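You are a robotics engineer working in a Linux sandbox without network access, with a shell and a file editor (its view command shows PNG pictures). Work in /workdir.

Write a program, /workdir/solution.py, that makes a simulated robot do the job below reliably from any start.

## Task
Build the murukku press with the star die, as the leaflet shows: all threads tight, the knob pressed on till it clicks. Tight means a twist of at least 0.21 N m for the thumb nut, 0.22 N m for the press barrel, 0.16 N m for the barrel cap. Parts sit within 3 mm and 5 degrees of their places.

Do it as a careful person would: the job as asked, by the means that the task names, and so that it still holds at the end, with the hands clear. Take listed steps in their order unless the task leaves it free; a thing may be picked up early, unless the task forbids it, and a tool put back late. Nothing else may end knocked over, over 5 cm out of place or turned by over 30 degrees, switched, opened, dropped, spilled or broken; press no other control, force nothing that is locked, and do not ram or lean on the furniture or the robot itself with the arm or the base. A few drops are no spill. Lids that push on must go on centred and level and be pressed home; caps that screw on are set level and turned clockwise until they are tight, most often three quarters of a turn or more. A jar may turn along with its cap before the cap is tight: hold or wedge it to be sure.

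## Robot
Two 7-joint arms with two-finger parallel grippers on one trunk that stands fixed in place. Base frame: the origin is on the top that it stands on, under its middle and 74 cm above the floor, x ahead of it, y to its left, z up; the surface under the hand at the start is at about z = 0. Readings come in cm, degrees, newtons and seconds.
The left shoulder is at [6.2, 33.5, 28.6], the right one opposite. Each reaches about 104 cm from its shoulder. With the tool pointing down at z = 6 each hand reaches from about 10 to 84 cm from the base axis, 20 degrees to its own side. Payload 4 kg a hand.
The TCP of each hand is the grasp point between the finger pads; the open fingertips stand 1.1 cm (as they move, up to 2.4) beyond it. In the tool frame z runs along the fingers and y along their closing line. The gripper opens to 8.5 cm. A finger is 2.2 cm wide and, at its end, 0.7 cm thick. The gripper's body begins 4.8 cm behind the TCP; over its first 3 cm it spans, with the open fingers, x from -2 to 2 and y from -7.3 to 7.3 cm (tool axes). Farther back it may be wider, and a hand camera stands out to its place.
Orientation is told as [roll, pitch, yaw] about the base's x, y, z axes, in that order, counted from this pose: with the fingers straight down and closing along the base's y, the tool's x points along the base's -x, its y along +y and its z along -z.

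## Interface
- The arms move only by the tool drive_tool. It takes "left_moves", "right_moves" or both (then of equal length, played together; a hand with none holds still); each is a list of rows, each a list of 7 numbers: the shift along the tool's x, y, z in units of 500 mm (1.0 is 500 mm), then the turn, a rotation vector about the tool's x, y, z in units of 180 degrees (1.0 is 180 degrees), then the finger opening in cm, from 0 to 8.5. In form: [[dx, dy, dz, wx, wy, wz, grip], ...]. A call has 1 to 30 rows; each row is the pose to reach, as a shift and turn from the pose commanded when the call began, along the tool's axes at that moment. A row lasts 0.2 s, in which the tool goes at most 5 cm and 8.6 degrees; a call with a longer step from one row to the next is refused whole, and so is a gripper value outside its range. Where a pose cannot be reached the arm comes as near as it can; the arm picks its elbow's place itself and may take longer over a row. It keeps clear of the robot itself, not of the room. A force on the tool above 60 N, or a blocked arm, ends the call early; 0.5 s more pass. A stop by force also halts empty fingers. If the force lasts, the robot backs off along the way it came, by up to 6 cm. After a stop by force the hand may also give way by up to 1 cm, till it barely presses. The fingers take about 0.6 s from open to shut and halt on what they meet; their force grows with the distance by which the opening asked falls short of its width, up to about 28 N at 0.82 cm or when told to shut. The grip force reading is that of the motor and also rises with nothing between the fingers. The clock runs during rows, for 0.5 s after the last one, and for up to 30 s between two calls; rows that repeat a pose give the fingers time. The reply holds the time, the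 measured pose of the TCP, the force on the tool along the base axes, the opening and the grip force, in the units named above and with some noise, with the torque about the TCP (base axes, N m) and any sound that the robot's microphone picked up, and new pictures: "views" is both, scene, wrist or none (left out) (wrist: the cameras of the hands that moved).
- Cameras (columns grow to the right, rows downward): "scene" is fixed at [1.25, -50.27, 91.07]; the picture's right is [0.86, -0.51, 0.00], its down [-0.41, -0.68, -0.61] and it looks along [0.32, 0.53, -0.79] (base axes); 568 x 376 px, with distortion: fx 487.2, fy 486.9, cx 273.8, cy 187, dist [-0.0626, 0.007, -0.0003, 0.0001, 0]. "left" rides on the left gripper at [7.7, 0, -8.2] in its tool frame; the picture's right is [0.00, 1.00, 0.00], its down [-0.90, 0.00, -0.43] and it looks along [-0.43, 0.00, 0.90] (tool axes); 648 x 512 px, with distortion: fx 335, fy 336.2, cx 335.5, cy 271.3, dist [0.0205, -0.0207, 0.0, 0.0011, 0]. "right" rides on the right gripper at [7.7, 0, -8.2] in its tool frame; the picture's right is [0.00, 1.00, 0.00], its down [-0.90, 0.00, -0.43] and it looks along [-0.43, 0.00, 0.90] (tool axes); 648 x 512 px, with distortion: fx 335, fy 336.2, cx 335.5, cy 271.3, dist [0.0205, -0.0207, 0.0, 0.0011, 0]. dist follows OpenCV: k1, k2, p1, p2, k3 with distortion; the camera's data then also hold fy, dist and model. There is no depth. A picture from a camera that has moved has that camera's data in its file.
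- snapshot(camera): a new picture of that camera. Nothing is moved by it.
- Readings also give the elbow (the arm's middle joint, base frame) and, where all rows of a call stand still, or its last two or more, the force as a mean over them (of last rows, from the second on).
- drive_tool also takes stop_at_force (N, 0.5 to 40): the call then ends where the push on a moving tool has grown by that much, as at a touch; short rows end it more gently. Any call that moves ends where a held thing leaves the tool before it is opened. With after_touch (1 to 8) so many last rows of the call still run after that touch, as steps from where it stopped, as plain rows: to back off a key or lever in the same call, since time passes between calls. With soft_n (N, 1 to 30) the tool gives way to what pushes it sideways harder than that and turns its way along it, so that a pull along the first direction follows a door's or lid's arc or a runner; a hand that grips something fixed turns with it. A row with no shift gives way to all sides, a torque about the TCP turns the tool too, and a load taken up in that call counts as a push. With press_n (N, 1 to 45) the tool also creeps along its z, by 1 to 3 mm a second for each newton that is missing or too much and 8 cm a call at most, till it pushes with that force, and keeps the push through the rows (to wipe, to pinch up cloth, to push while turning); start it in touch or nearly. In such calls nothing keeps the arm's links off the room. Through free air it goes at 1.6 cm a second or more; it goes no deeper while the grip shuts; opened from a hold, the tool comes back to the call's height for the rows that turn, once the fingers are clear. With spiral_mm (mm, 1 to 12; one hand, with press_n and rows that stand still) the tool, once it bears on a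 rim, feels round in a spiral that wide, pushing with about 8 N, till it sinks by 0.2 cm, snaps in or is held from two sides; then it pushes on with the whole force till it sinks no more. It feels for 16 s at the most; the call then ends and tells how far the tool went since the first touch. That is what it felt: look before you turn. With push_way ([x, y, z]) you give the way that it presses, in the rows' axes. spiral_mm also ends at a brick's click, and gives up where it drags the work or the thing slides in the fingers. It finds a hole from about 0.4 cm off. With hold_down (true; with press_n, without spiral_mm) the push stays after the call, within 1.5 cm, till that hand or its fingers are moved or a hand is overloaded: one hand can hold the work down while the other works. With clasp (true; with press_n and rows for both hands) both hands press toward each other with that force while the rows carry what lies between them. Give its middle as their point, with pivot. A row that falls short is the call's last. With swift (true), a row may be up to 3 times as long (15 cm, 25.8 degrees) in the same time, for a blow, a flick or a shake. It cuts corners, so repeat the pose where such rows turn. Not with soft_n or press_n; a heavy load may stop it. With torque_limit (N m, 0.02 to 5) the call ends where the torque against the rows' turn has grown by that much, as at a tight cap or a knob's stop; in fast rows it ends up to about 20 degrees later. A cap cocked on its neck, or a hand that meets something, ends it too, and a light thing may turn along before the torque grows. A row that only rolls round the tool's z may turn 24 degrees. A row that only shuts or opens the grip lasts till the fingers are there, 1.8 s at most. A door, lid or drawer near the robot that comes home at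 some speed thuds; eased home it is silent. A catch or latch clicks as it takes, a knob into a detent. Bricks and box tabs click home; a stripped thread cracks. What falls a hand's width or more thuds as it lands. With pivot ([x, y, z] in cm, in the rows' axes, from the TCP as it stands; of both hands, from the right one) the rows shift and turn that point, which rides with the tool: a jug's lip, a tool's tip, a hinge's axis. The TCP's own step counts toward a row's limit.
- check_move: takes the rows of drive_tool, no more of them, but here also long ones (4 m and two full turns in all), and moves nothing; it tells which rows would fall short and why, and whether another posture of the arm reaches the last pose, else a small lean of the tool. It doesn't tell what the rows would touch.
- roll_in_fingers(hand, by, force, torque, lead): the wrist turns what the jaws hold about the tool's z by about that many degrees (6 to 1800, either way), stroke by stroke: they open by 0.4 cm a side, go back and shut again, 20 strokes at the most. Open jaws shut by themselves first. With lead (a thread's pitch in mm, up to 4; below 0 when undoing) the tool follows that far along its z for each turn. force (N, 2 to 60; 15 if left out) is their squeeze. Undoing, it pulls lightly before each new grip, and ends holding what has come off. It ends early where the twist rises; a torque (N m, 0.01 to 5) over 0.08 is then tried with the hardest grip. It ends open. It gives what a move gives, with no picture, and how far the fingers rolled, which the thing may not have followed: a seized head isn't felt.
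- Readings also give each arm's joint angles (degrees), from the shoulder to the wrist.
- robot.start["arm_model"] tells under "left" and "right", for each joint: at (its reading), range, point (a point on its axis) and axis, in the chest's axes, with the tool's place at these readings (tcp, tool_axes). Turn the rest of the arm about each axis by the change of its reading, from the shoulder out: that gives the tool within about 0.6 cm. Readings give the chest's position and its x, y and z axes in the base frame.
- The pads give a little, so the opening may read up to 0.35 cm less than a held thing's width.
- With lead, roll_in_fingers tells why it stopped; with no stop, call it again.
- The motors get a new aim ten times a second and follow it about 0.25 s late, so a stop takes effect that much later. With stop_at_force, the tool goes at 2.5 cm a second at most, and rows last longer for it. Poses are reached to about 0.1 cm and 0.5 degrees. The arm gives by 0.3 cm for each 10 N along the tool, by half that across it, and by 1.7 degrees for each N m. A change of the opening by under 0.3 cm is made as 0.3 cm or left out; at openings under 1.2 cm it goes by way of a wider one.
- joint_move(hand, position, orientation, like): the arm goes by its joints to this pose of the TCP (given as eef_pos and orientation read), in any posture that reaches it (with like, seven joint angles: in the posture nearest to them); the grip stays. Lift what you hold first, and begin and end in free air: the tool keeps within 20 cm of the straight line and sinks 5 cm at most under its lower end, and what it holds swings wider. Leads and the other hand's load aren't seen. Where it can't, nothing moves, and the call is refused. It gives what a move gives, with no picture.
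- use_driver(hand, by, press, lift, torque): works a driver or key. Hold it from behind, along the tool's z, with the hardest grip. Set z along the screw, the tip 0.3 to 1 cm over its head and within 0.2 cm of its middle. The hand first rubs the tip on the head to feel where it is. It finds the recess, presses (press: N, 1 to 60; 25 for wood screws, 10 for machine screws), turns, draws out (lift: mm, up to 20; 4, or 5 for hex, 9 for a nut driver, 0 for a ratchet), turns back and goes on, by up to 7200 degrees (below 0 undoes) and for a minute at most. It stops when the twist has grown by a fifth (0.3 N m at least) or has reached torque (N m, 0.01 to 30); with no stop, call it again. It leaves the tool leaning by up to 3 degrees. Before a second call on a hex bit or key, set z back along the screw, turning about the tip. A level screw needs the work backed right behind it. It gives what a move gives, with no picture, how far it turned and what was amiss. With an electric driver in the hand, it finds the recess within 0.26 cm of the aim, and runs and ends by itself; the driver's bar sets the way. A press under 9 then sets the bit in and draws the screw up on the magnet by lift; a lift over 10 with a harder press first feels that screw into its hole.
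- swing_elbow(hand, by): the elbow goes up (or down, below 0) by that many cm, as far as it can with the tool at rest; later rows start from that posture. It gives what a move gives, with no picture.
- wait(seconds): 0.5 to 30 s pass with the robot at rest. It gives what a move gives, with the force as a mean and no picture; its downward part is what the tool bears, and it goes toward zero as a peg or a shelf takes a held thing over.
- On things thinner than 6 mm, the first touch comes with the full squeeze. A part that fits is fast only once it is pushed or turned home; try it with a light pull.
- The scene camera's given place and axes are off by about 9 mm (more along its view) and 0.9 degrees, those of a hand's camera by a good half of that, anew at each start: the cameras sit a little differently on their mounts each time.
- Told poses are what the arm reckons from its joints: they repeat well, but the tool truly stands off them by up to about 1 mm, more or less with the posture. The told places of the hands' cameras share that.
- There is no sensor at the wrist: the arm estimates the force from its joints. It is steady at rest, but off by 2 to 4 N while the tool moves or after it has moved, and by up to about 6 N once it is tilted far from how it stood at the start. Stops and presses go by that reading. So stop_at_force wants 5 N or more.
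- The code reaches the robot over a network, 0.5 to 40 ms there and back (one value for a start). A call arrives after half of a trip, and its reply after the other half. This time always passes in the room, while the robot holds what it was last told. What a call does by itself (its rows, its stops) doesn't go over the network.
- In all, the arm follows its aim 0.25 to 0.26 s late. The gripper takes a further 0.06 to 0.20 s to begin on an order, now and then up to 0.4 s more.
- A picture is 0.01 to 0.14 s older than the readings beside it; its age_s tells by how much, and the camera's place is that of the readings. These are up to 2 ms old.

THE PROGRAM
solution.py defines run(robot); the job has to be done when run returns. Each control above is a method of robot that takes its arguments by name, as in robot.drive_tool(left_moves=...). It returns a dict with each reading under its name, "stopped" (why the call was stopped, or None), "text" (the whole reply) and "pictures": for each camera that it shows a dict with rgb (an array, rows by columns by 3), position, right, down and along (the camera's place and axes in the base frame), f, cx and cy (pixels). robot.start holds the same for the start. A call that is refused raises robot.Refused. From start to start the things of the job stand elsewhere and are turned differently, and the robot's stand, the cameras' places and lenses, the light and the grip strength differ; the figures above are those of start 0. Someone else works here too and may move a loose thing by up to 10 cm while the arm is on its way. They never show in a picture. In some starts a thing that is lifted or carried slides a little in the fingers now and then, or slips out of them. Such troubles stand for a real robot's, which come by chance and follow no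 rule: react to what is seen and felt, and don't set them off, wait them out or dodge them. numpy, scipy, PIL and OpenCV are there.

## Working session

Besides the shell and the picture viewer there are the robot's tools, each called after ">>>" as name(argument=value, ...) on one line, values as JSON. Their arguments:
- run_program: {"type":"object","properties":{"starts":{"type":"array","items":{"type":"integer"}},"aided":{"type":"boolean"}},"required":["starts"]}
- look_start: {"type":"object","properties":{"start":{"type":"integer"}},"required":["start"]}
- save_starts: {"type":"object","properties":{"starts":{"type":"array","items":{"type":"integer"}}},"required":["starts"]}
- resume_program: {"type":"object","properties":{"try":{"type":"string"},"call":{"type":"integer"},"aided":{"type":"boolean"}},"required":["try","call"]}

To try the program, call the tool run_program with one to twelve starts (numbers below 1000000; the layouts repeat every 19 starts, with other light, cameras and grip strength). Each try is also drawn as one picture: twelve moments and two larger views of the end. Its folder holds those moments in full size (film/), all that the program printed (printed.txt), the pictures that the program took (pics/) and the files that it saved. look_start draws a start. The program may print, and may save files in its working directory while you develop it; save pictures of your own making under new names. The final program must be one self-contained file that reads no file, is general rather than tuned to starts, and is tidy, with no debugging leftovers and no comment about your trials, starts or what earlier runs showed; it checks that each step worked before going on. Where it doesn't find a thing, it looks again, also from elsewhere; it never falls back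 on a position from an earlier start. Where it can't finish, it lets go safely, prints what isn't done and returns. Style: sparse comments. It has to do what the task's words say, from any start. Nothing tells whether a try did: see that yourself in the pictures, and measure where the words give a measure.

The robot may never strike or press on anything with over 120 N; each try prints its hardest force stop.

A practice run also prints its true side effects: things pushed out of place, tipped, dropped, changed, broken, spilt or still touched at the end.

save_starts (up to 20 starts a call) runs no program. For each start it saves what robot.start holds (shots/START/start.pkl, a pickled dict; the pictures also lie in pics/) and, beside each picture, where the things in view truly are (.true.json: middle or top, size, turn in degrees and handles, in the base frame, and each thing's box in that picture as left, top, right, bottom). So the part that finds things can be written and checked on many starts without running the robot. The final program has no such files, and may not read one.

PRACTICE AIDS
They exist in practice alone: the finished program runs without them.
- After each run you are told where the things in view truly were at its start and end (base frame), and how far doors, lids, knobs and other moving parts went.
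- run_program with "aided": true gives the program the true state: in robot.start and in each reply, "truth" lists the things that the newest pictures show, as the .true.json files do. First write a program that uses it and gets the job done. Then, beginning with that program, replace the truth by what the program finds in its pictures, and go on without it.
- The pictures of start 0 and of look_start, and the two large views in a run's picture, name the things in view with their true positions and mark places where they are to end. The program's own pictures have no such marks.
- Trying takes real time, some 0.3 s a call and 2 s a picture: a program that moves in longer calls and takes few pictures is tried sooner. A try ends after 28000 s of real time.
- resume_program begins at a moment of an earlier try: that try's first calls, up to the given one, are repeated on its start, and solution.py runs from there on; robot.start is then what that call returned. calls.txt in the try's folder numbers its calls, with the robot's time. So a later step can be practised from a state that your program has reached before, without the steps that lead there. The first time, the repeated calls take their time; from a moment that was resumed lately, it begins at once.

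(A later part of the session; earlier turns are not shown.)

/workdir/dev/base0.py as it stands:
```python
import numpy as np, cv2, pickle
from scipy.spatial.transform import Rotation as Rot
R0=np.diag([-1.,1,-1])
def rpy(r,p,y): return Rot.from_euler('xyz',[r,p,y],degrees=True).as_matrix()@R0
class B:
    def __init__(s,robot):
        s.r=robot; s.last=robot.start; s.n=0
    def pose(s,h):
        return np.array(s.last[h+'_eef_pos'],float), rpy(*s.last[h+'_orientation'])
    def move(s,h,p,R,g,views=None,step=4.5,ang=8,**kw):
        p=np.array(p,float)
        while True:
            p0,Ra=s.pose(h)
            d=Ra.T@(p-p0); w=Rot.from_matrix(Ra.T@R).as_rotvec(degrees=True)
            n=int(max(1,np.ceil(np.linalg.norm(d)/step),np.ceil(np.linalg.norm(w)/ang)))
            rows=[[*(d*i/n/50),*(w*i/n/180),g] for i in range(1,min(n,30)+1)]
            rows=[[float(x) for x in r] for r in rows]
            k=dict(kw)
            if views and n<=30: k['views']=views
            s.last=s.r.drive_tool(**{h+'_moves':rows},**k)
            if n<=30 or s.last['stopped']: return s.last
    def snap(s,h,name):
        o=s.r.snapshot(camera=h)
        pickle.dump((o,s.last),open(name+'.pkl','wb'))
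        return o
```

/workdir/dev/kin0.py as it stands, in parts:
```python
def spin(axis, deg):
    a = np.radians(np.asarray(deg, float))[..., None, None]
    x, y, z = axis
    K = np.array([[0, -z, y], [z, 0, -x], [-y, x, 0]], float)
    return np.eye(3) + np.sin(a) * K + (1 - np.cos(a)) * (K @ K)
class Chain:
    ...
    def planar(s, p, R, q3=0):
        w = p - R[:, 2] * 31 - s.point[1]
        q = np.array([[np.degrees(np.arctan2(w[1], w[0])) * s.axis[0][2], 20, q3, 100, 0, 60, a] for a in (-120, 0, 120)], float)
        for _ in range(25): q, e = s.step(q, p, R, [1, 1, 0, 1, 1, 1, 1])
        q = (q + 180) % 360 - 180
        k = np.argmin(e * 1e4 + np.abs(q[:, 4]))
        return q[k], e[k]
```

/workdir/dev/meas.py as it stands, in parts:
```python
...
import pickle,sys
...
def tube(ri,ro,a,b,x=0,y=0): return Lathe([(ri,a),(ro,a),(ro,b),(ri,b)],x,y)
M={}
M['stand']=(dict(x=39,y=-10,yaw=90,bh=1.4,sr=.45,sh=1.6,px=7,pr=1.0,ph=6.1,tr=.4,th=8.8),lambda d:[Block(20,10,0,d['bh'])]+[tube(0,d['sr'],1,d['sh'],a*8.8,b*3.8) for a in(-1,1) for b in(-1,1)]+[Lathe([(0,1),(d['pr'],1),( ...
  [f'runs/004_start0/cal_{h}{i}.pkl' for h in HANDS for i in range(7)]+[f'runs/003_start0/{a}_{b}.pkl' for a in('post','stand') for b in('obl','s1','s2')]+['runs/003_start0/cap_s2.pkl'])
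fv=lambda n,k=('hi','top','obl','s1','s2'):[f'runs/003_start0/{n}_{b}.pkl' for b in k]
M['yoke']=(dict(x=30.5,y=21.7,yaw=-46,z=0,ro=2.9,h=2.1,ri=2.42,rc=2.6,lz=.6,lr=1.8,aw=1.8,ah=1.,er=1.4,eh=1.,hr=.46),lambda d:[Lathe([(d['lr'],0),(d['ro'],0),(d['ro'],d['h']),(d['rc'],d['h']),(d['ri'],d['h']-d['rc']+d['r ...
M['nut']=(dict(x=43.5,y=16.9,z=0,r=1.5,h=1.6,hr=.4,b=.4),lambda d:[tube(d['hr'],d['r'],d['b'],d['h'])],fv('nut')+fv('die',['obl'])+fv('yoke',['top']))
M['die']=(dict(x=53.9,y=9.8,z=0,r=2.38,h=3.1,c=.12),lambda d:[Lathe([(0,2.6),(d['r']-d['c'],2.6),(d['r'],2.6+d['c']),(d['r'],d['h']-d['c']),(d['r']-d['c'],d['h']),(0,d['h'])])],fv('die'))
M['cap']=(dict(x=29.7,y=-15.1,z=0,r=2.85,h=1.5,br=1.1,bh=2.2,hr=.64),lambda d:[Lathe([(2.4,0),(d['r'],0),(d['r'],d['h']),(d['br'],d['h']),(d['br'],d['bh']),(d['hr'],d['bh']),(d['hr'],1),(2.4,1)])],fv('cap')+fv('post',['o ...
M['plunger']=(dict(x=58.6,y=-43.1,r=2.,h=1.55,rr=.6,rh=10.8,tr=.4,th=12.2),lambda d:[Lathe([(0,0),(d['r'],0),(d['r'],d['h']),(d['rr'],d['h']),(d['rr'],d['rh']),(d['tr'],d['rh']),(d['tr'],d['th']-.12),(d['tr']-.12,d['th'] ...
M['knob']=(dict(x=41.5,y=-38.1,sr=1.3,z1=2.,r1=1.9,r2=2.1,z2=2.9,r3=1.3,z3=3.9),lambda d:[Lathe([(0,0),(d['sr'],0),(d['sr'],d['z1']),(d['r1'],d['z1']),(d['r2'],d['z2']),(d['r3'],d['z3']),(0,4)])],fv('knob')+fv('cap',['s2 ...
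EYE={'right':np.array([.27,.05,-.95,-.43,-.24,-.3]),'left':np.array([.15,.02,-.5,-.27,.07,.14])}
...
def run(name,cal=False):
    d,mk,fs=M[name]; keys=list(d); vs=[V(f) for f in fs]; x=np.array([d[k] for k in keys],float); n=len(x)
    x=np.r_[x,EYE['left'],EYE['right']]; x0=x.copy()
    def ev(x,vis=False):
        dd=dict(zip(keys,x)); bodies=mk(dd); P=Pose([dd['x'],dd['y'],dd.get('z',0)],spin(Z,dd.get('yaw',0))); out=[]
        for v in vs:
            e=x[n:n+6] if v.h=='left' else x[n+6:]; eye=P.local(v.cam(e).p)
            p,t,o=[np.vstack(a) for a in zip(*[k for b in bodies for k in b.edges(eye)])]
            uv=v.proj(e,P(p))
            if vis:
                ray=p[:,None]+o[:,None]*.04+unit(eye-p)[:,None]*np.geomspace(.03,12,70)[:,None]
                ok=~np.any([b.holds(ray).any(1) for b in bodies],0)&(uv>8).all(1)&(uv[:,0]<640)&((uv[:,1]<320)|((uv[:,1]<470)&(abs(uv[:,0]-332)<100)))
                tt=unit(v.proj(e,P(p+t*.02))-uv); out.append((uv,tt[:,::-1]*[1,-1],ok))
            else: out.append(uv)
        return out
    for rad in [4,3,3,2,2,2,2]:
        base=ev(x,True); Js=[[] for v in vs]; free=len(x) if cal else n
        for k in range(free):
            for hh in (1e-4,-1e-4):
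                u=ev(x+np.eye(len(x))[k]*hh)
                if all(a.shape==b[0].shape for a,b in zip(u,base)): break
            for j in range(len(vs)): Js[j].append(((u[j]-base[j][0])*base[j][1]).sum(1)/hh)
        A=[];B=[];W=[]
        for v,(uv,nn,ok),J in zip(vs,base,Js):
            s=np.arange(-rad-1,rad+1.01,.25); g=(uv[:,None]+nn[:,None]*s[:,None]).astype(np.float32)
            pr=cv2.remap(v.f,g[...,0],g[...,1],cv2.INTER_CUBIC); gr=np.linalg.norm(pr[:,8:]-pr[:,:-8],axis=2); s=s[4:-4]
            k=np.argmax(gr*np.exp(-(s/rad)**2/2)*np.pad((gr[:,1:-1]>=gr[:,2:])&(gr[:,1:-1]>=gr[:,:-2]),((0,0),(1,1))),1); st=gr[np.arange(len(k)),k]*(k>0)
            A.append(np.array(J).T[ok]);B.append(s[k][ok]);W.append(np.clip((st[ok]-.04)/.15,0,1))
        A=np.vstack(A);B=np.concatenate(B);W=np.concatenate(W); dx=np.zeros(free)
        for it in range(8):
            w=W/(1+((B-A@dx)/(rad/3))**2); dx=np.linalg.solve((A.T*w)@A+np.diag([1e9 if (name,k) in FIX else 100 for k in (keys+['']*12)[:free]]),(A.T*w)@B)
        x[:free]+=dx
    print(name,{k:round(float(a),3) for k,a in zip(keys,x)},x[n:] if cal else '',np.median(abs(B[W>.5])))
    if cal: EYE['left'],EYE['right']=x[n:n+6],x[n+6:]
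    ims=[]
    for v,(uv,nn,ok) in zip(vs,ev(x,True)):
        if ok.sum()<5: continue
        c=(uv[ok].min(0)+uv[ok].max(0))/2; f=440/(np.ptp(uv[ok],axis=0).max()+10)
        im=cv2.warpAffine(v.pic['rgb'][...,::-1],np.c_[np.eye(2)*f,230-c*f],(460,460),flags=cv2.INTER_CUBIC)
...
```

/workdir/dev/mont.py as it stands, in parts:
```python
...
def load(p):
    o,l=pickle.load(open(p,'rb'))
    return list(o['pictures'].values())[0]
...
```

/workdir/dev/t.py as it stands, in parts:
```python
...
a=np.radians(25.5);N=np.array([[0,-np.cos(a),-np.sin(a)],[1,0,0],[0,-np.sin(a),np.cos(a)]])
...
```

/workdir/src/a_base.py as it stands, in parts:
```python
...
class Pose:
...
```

View /workdir/my/a.jpg

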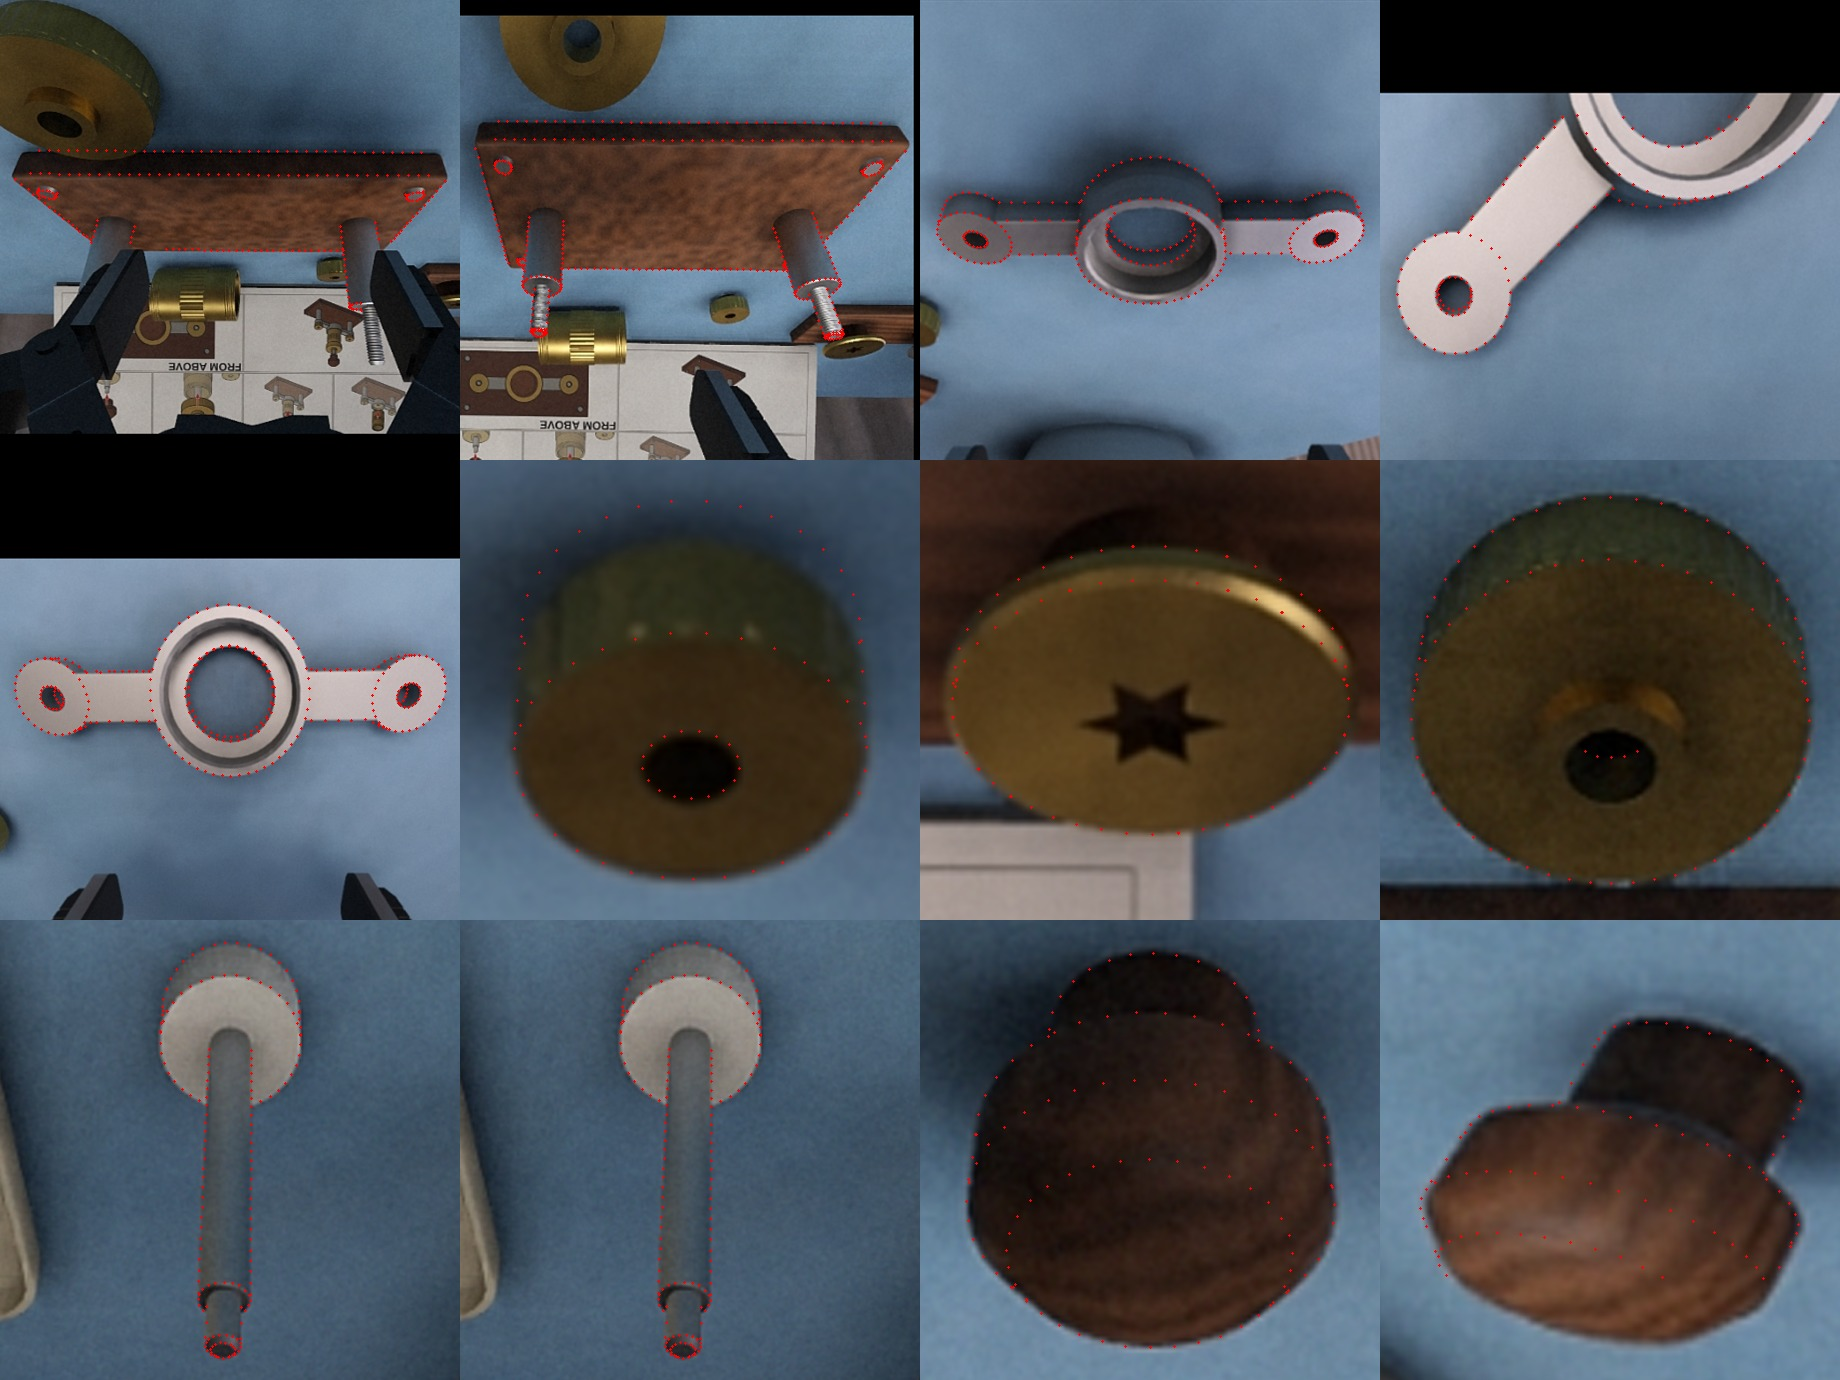

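```bash
cd /workdir; python3 - <<'E'
s=open('dev/meas.py').read()
s=s.replace("exec(open('src/a_base.py').read())","exec(open('src/a_base.py').read().replace('int(12 + 14 * a[0])','(20 if a[0]<.81 else 32 if a[0]<1.65 else 48)'))")
s=s.replace("+np.eye(free)*30,","+np.diag([1e9 if (name,k) in FIX else 100 for k in (keys+['']*12)[:free]]),")
s=s.replace("def run(name","FIX={('stand','bh'),('nut','h'),('cap','bh'),('die','h'),('yoke','h'),('die','r')}\ndef run(name")
s=s.replace("bh=1.2,sr=.45,sh=1.35,px=7,pr=1.0,ph=6.2","bh=1.4,sr=.45,sh=1.6,px=7,pr=1.0,ph=6.1")
s=s.replace("Pose([dd['x'],dd['y'],0]","Pose([dd['x'],dd['y'],dd.get('z',0)]")
s=s.replace("r=1.5,h=1.6,hr=.4),lambda d:[tube(d['hr'],d['r'],0,d['h'])]","z=0,r=1.5,h=1.6,hr=.4,b=.4),lambda d:[tube(d['hr'],d['r'],d['b'],d['h'])]")
s=s.replace("r=2.85,h=1.5,br=1.05,bh=2.2,hr=.6","z=0,r=2.85,h=1.5,br=1.1,bh=2.2,hr=.64").replace("r=2.4,h=3.1,c=.1","z=0,r=2.38,h=3.1,c=.12").replace("ro=2.9,h=2.1,ri=2.45,rc=2.6,lz=.4,lr=1.8","z=0,ro=2.9,h=2.1,ri=2.42,rc=2.6,lz=.6,lr=1.8").replace("h=1.2,rr=.5,rh=11,tr=.35","h=1.55,rr=.6,rh=10.8,tr=.4")
s=s.replace("[.3,-.1,-.6,-.39,-.26,-.4]","[.27,.05,-.95,-.43,-.24,-.3]").replace("[.18,-.15,-.1,-.24,0,.15]","[.15,.02,-.5,-.27,.07,.14]").replace("[9,7,5,4,3,3,2,2,2]","[4,3,3,2,2,2,2]")
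open('dev/meas.py','w').write(s)
E
time python3 dev/meas.py
```

```text
stand {'x': 39.003, 'y': -9.997, 'yaw': 90.038, 'bh': 1.4, 'sr': 0.397, 'sh': 1.783, 'px': 7.013, 'pr': 0.984, 'ph': 6.106, 'tr': 0.382, 'th': 8.762} [ 0.151  0.024 -0.513 -0.274  0.051  0.204  0.282  0.062 -0.963 -0.437 -0.273 -0.227] 0.5
yoke {'x': 30.444, 'y': 21.749, 'yaw': -45.808, 'z': 0.001, 'ro': 2.898, 'h': 2.1, 'ri': 2.44, 'rc': 2.562, 'lz': 0.893, 'lr': 1.779, 'aw': 1.837, 'ah': 1.014, 'er': 1.401, 'eh': 1.098, 'hr': 0.44}  0.25
nut {'x': 43.495, 'y': 16.871, 'z': -0.024, 'r': 1.51, 'h': 1.6, 'hr': 0.415, 'b': 0.53}  0.25
die {'x': 53.904, 'y': 9.753, 'z': 0.013, 'r': 2.38, 'h': 3.1, 'c': 0.119}  0.5
cap {'x': 29.726, 'y': -15.073, 'z': -0.063, 'r': 2.867, 'h': 1.559, 'br': 1.104, 'bh': 2.2, 'hr': 0.649}  0.25
plunger {'x': 58.639, 'y': -43.13, 'r': 1.985, 'h': 1.525, 'rr': 0.602, 'rh': 10.754, 'tr': 0.391, 'th': 12.168}  0.25
knob {'x': 41.462, 'y': -38.146, 'sr': 1.305, 'z1': 2.039, 'r1': 2.078, 'r2': 2.094, 'z2': 3.154, 'r3': 1.446, 'z3': 3.923}  0.25
real	0m14.877s
user	0m14.917s
sys	0m0.430s
```

View /workdir/my/a.jpg

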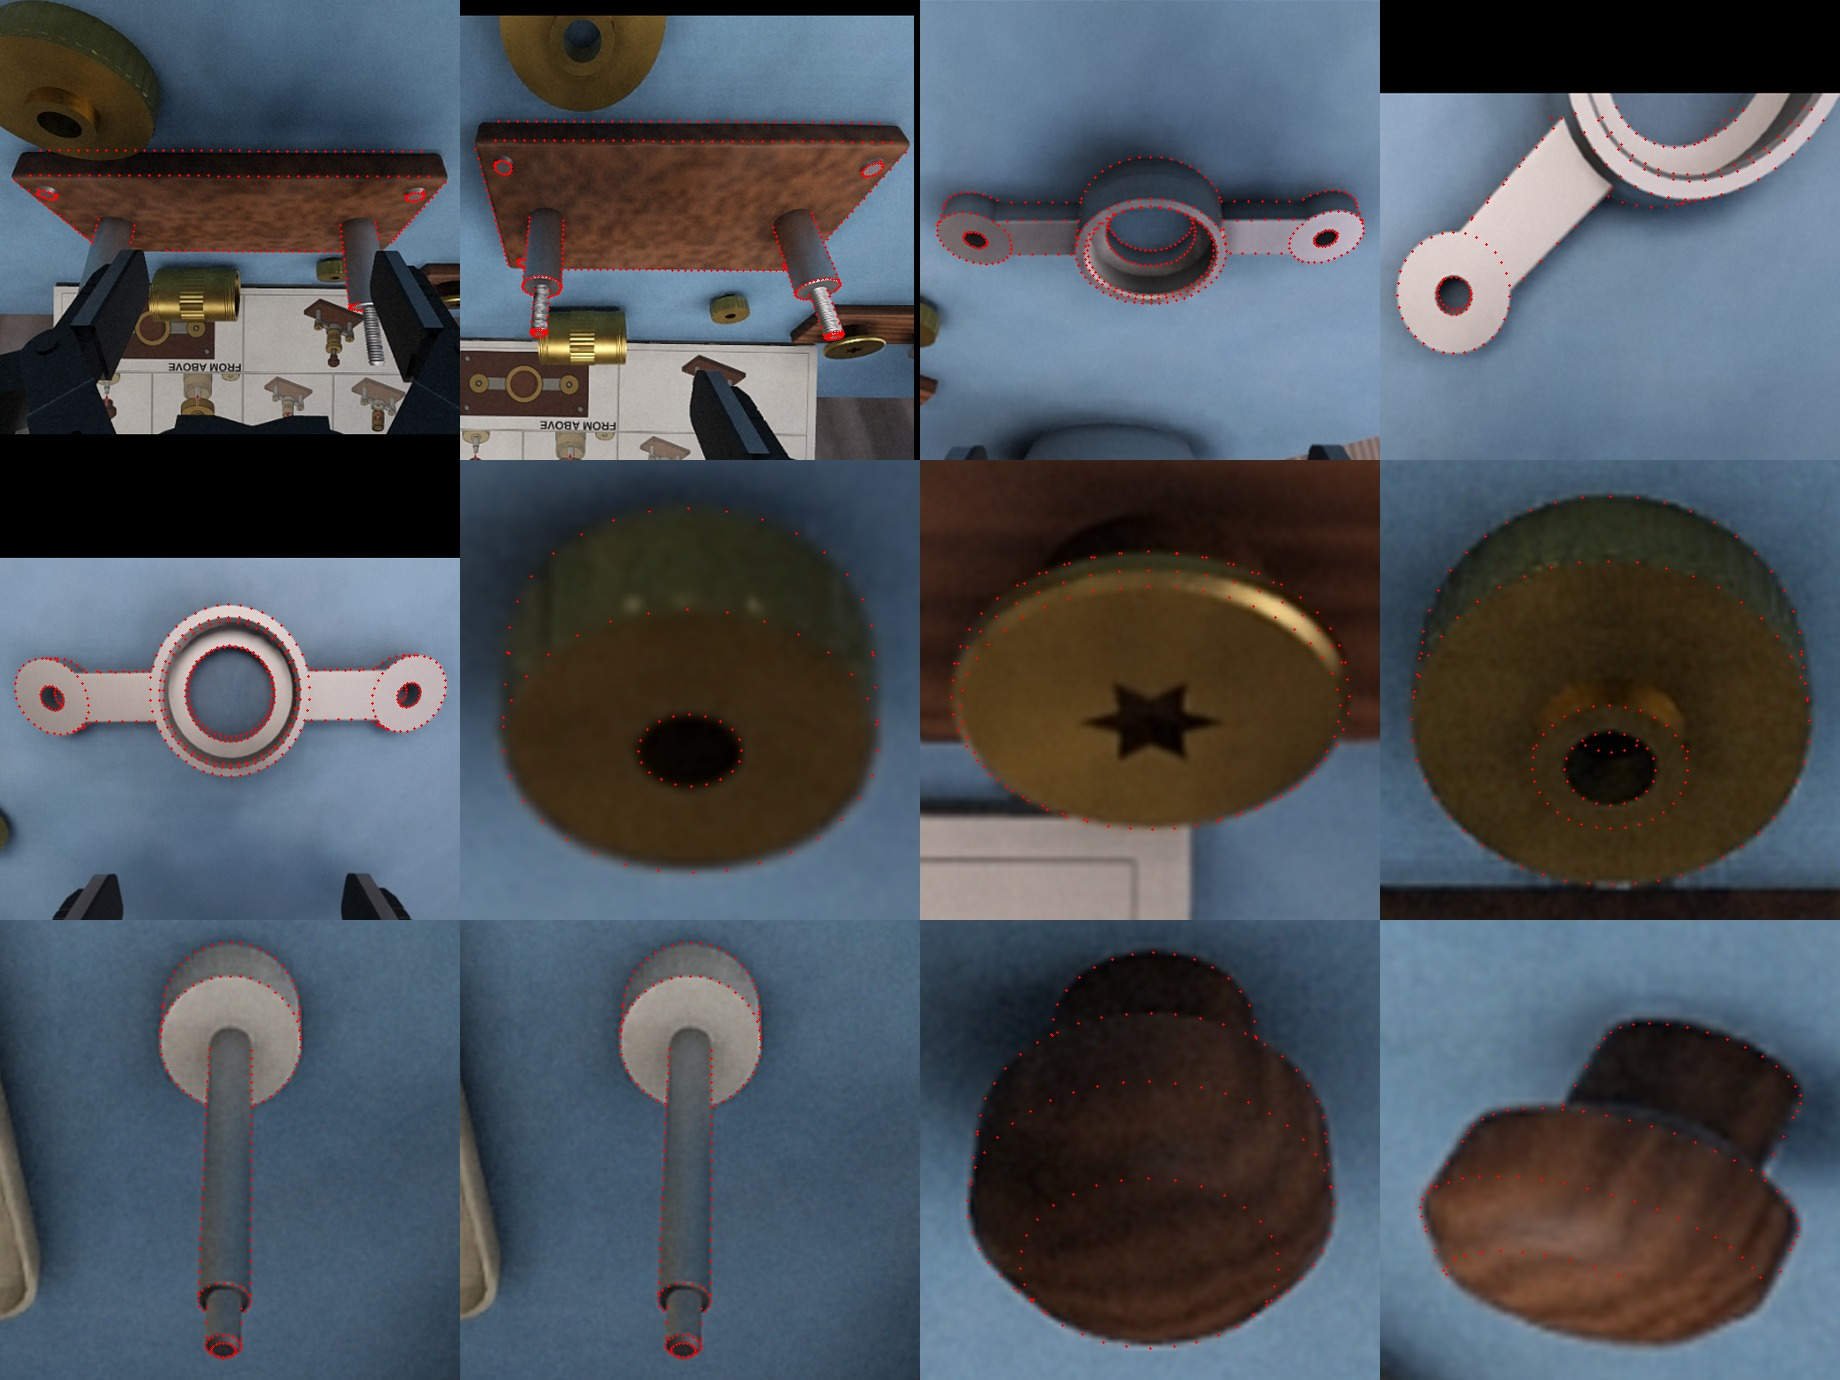

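```bash
cd /workdir
cat > dev/script0.py <<'E'
import time
np.set_printoptions(precision=2,suppress=True,linewidth=200)
class S(B):
    def __init__(s,robot):
        B.__init__(s,robot); st=pickle.load(open('/workdir/shots/0/start.pkl','rb')) if 'arm_model' not in robot.start else robot.start
        s.C={h:Chain(st,h) for h in('left','right')}; s.cmd={h:s.pose(h) for h in s.C}; s.g={h:s.last[h+'_finger_gap'] for h in s.C}
    def show(s,h,tag):
        o=s.last
        print(tag,'t',o['t'],o[h+'_eef_pos'],o[h+'_orientation'],'F',o[h+'_force'],o[h+'_ft_torque'],'g',o[h+'_finger_gap'],o[h+'_finger_force'],{k:v for k,v in o.items() if not k.startswith(('left','right','chest')) and k not in('t','text','pictures','truth') and v})
    def jm(s,h,p,R,q3=0):
        p=np.array(p,float); q,e=s.C[h].planar(p,R,q3)
        s.last=s.r.joint_move(hand=h,position=p.tolist(),orientation=Rot.from_matrix(R@R0).as_euler('xyz',degrees=True).tolist(),like=np.clip(q,-174,174).tolist()); s.cmd[h]=p,R
    def go(s,h,p=None,R=None,g=None,step=4.5,hold=0,tag=None,z=None,ang=8,**kw):
        p0,Ra=s.cmd[h]; p=p0.copy() if p is None else np.array(p,float); R=Ra if R is None else R
        if z is not None: p[2]=z
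        if g is not None: s.g[h]=g
        d=Ra.T@(p-p0); w=Rot.from_matrix(Ra.T@R).as_rotvec(degrees=True)
        n=int(max(1,np.ceil(np.linalg.norm(d)/step),np.ceil(np.linalg.norm(w)/ang)))
        rows=[[float(x) for x in (*(d*i/n/50),*(w*i/n/180),min(8.5,s.g[h]))] for i in list(range(1,n+1))+[n]*hold]
        s.last=s.r.drive_tool(**{h+'_moves':rows},**kw); s.cmd[h]=p,R
        if s.last['stopped'] or 'press_n' in kw:
            p=p.copy(); k=0 if 'spiral_mm' in kw or 'soft_n' in kw else 2; p[k:]=s.pose(h)[0][k:]; s.cmd[h]=p,(s.pose(h)[1] if s.last['stopped'] and np.linalg.norm(w)>1 else R)
        if tag: s.show(h,tag)
    def roll(s,h,**kw):
        s.last=s.r.roll_in_fingers(hand=h,**kw); s.cmd[h]=s.pose(h); s.g[h]=s.last[h+'_finger_gap']; s.show(h,'roll')
    def truth(s,h,name):
        o=s.snap(h,name); t=o['truth']; t=t['things'] if isinstance(t,dict) else t
        print(name,[(a['name'],a['centre'],a['yaw'],a['tilt'],a['foot_top_z']) for a in t if a['centre'][2]>3.2 and a['name'] not in('press leaflet','dough basin')])
E
cat dev/base0.py dev/kin0.py dev/script0.py > solution.py; cat >> solution.py <<'E'
def run(robot):
    b=S(robot); h='left'
    b.jm('right',[25,-55,32],rpy(0,0,90))
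    b.jm(h,[30.45,21.75,14],rpy(0,0,134.2))
    b.go(h,z=2.4,g=7.2); b.go(h,g=0,tag='grip'); b.go(h,z=16); b.truth(h,'yoke_hand')
    b.go(h,[39,-10,16],rpy(0,0,90)); b.go(h,z=11.8,tag='above'); b.truth(h,'yoke_above')
    b.go(h,z=8.0,step=.2,stop_at_force=8,tag='down'); b.truth(h,'yoke_down')
    if b.pose(h)[0][2]>9:
        b.go(h,hold=4,press_n=10,spiral_mm=4,tag='spiral')
    b.go(h,g=7.2); b.go(h,z=18); b.truth(h,'yoke_on')
    b.go(h,[43.5,16.87,18],rpy(0,0,150)); b.go(h,z=2.8,g=4.5); b.go(h,g=0,tag='grip'); b.go(h,z=16); b.truth(h,'nut_hand')
    b.go(h,[39,-3,16]); b.go(h,z=12.2,tag='above'); b.truth(h,'nut_above')
    b.go(h,z=10.0,step=.1,stop_at_force=6,tag='down'); b.truth(h,'nut_down')
    b.go(h,hold=4,press_n=6,spiral_mm=3,tag='spiral'); b.truth(h,'nut_sp')
    for i in range(2):
        b.roll(h,by=720,lead=1.25,torque=0.3); b.truth(h,f'nut_r{i}')
E
```

```text
(no output)
```

>>> run_program(starts=[0], aided=true)

```text
start 0: the program ran to its end; ended at 160 s after 30 calls; force stops 0; side effects: none; picture: runs/005_start0/film.png
truly, at the start (base frame, cm): press yoke middle [30.5, 21.7, 1.1], turned -46.0 degrees; star die middle [53.9, 9.8, 2.9], turned -90.0 degrees; plunger middle [58.6, -43.1, 6.1], turned 67.0 degrees; thumb nut middle [43.5, 16.9, 0.8], turned 69.0 degrees; thumb nut middle [50.5, -2.3, 0.8], turned 18.0 degrees; press barrel middle [53.4, -14.7, 2.4], turned -88.0 degrees; barrel cap middle [29.7, -15.1, 1.1], turned 81.0 degrees; plunger knob middle [41.5, -38.1, 2.0], turned 154.0 degrees; press leaflet middle [68.4, -10.9, 13.3], turned -91.0 degrees; noodle die middle [53.9, 17.8, 2.9], turned -90.0 degrees; die rest middle [53.9, 13.8, 1.3], turned -90.0 degrees; murukku tray middle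 [55.0, -60.0, 1.1], turned -2.0 degrees
truly, at the end (base frame, cm): press yoke middle [39.0, -10.0, 7.3], turned -90.0 degrees; star die middle [53.9, 9.8, 2.9], turned -90.0 degrees; plunger middle [58.6, -43.1, 6.1], turned 67.0 degrees; thumb nut middle [39.0, -3.0, 8.4], turned 72.0 degrees; thumb nut middle [50.5, -2.3, 0.8], turned 18.0 degrees; press barrel middle [53.4, -14.7, 2.4], turned -88.0 degrees; barrel cap middle [29.7, -15.1, 1.1], turned 81.0 degrees; plunger knob middle [41.5, -38.1, 2.0], turned 154.0 degrees; die rest middle [53.9, 13.8, 1.3], turned -90.0 degrees; press leaflet middle [68.4, -10.9, 13.3], turned -91.0 degrees; murukku tray middle [55.0, -60.0, 1.1], turned -2.0 degrees
.6, -43.1, 6.1], 67.0, 0, [0.0, 12.2])]
grip t 36.3 [43.52, 16.8, 2.78] [-0.1, 0.2, 149.8] F [0.7, 0.2, -1.1] [0.11, 0.09, 0.12] g 2.97 28.0 {}
nut_hand [('press yoke', [39.0, -10.0, 7.3], -90.0, 0, [6.2, 8.3]), ('plunger', [58.6, -43.1, 6.1], 67.0, 0, [0.0, 12.2]), ('thumb nut', [43.5, 16.8, 14.1], 69.0, 0, [13.3, 14.9])]
above t 40.6 [39.01, -2.92, 12.21] [-0.1, 0.2, 149.8] F [-0.3, 0.4, -1.2] [-0.06, -0.1, 0.0] g 2.97 27.5 {}
nut_above [('press yoke', [39.0, -10.0, 7.3], -90.0, 0, [6.2, 8.3]), ('plunger', [58.6, -43.1, 6.1], 67.0, 0, [0.0, 12.2]), ('thumb nut', [39.0, -2.9, 10.2], 69.0, 0, [9.4, 11.1])]
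down t 44.9 [39.02, -3.01, 10.83] [0.0, 0.2, 149.7] F [-0.5, -0.7, -1.1] [0.05, -0.11, 0.06] g 2.97 27.4 {'stopped': "stopped in row 18 (left hand): the force on the tool changed by as much as was asked; the commanded pose now lies on the row's line, as far along as the tool got", 'stopped in row 18 (left hand)': "the force on the tool changed by as much as was asked; the commanded pose now lies on the row's line, as far along as the tool got"}
nut_down [('press yoke', [39.0, -10.0, 7.3], -90.0, 0, [6.2, 8.3]), ('plunger', [58.6, -43.1, 6.1], 67.0, 0, [0.0, 12.2]), ('thumb nut', [39.0, -3.0, 8.9], 70.0, 0, [8.0, 9.7])]
spiral t 51.3 [39.04, -3.03, 10.81] [0.0, 0.9, 148.1] F [0.9, 0.5, -0.7] [0.02, 0.11, 0.06] g 2.92 27.8 {'stopped': 'stopped in row 5 (left hand): it sank and bears again, or is held from two sides; the commanded pose is now the measured one', 'the left tool went since the first touch': [0.02, -0.01, -0.02], 'stopped in row 5 (left hand)': 'it sank and bears again, or is held from two sides; the commanded pose is now the measured one'}
nut_sp [('press yoke', [39.0, -10.0, 7.3], -90.0, 0, [6.2, 8.3]), ('plunger', [58.6, -43.1, 6.1], 67.0, 0, [0.0, 12.2]), ('thumb nut', [39.0, -3.0, 8.9], 71.0, 0, [8.0, 9.7])]
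roll t 101.0 [39.01, -2.96, 10.55] [-1.0, -0.8, -32.2] F [-0.9, 0.8, -1.2] [0.21, -0.14, -0.13] g 4.44 0.1 {'fingers rolled': 720.0, 'strokes': 5}
nut_r0 [('press yoke', [39.0, -10.0, 7.3], -90.0, 0, [6.2, 8.3]), ('plunger', [58.6, -43.1, 6.1], 67.0, 0, [0.0, 12.2]), ('thumb nut', [39.0, -3.0, 8.6], 72.0, 0, [7.8, 9.4])]
roll t 159.4 [38.96, -2.89, 10.31] [-1.7, -1.1, -32.4] F [-0.3, 0.3, -0.9] [0.1, 0.01, 0.11] g 4.44 0.2 {'fingers rolled': 720.0, 'strokes': 5}
nut_r1 [('press yoke', [39.0, -10.0, 7.3], -90.0, 0, [6.2, 8.3]), ('plunger', [58.6, -43.1, 6.1], 67.0, 0, [0.0, 12.2]), ('thumb nut', [39.0, -3.0, 8.4], 72.0, 0, [7.6, 9.2])]
```

```bash
cd /workdir; cut -c1-500 runs/005_start0/printed.txt | head -9
```

```text
grip t 19.0 [30.45, 21.76, 2.39] [0.0, 0.0, 134.1] F [-0.9, -0.5, -1.5] [0.24, -0.14, 0.03] g 5.8 27.4 {}
yoke_hand [('press yoke', [30.4, 21.8, 14.7], -46.0, 0, [13.7, 15.8]), ('plunger', [58.6, -43.1, 6.1], 67.0, 0, [0.0, 12.2])]
above t 23.6 [39.07, -10.07, 11.94] [0.0, 0.2, 89.9] F [-0.8, -0.2, -2.5] [0.13, -0.12, -0.11] g 5.8 27.2 {}
yoke_above [('press yoke', [39.0, -10.0, 10.6], -90.0, 0, [9.5, 11.6]), ('plunger', [58.6, -43.1, 6.1], 67.0, 0, [0.0, 12.2])]
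down t 28.2 [38.98, -10.04, 8.59] [0.1, 0.0, 89.9] F [0.2, -0.1, -0.4] [0.22, 0.16, 0.18] g 5.8 27.2 {'stopped': "stopped in row 20 (left hand): the force on the tool changed by as much as was asked; the commanded pose now lies on the row's line, as far along as the tool got", 'stopped in row 20 (left hand)': "the force on the tool changed by as much as was asked; the commanded pose now lies on the row's line, as far along as the tool got"}
yoke_down [('press yoke', [39.0, -10.0, 7.3], -90.0, 0, [6.2, 8.3]), ('plunger', [58.6, -43.1, 6.1], 67.0, 0, [0.0, 12.2])]
yoke_on [('press yoke', [39.0, -10.0, 7.3], -90.0, 0, [6.2, 8.3]), ('plunger', [58.6, -43.1, 6.1], 67.0, 0, [0.0, 12.2])]
grip t 36.3 [43.52, 16.8, 2.78] [-0.1, 0.2, 149.8] F [0.7, 0.2, -1.1] [0.11, 0.09, 0.12] g 2.97 28.0 {}
nut_hand [('press yoke', [39.0, -10.0, 7.3], -90.0, 0, [6.2, 8.3]), ('plunger', [58.6, -43.1, 6.1], 67.0, 0, [0.0, 12.2]), ('thumb nut', [43.5, 16.8, 14.1], 69.0, 0, [13.3, 14.9])]
```

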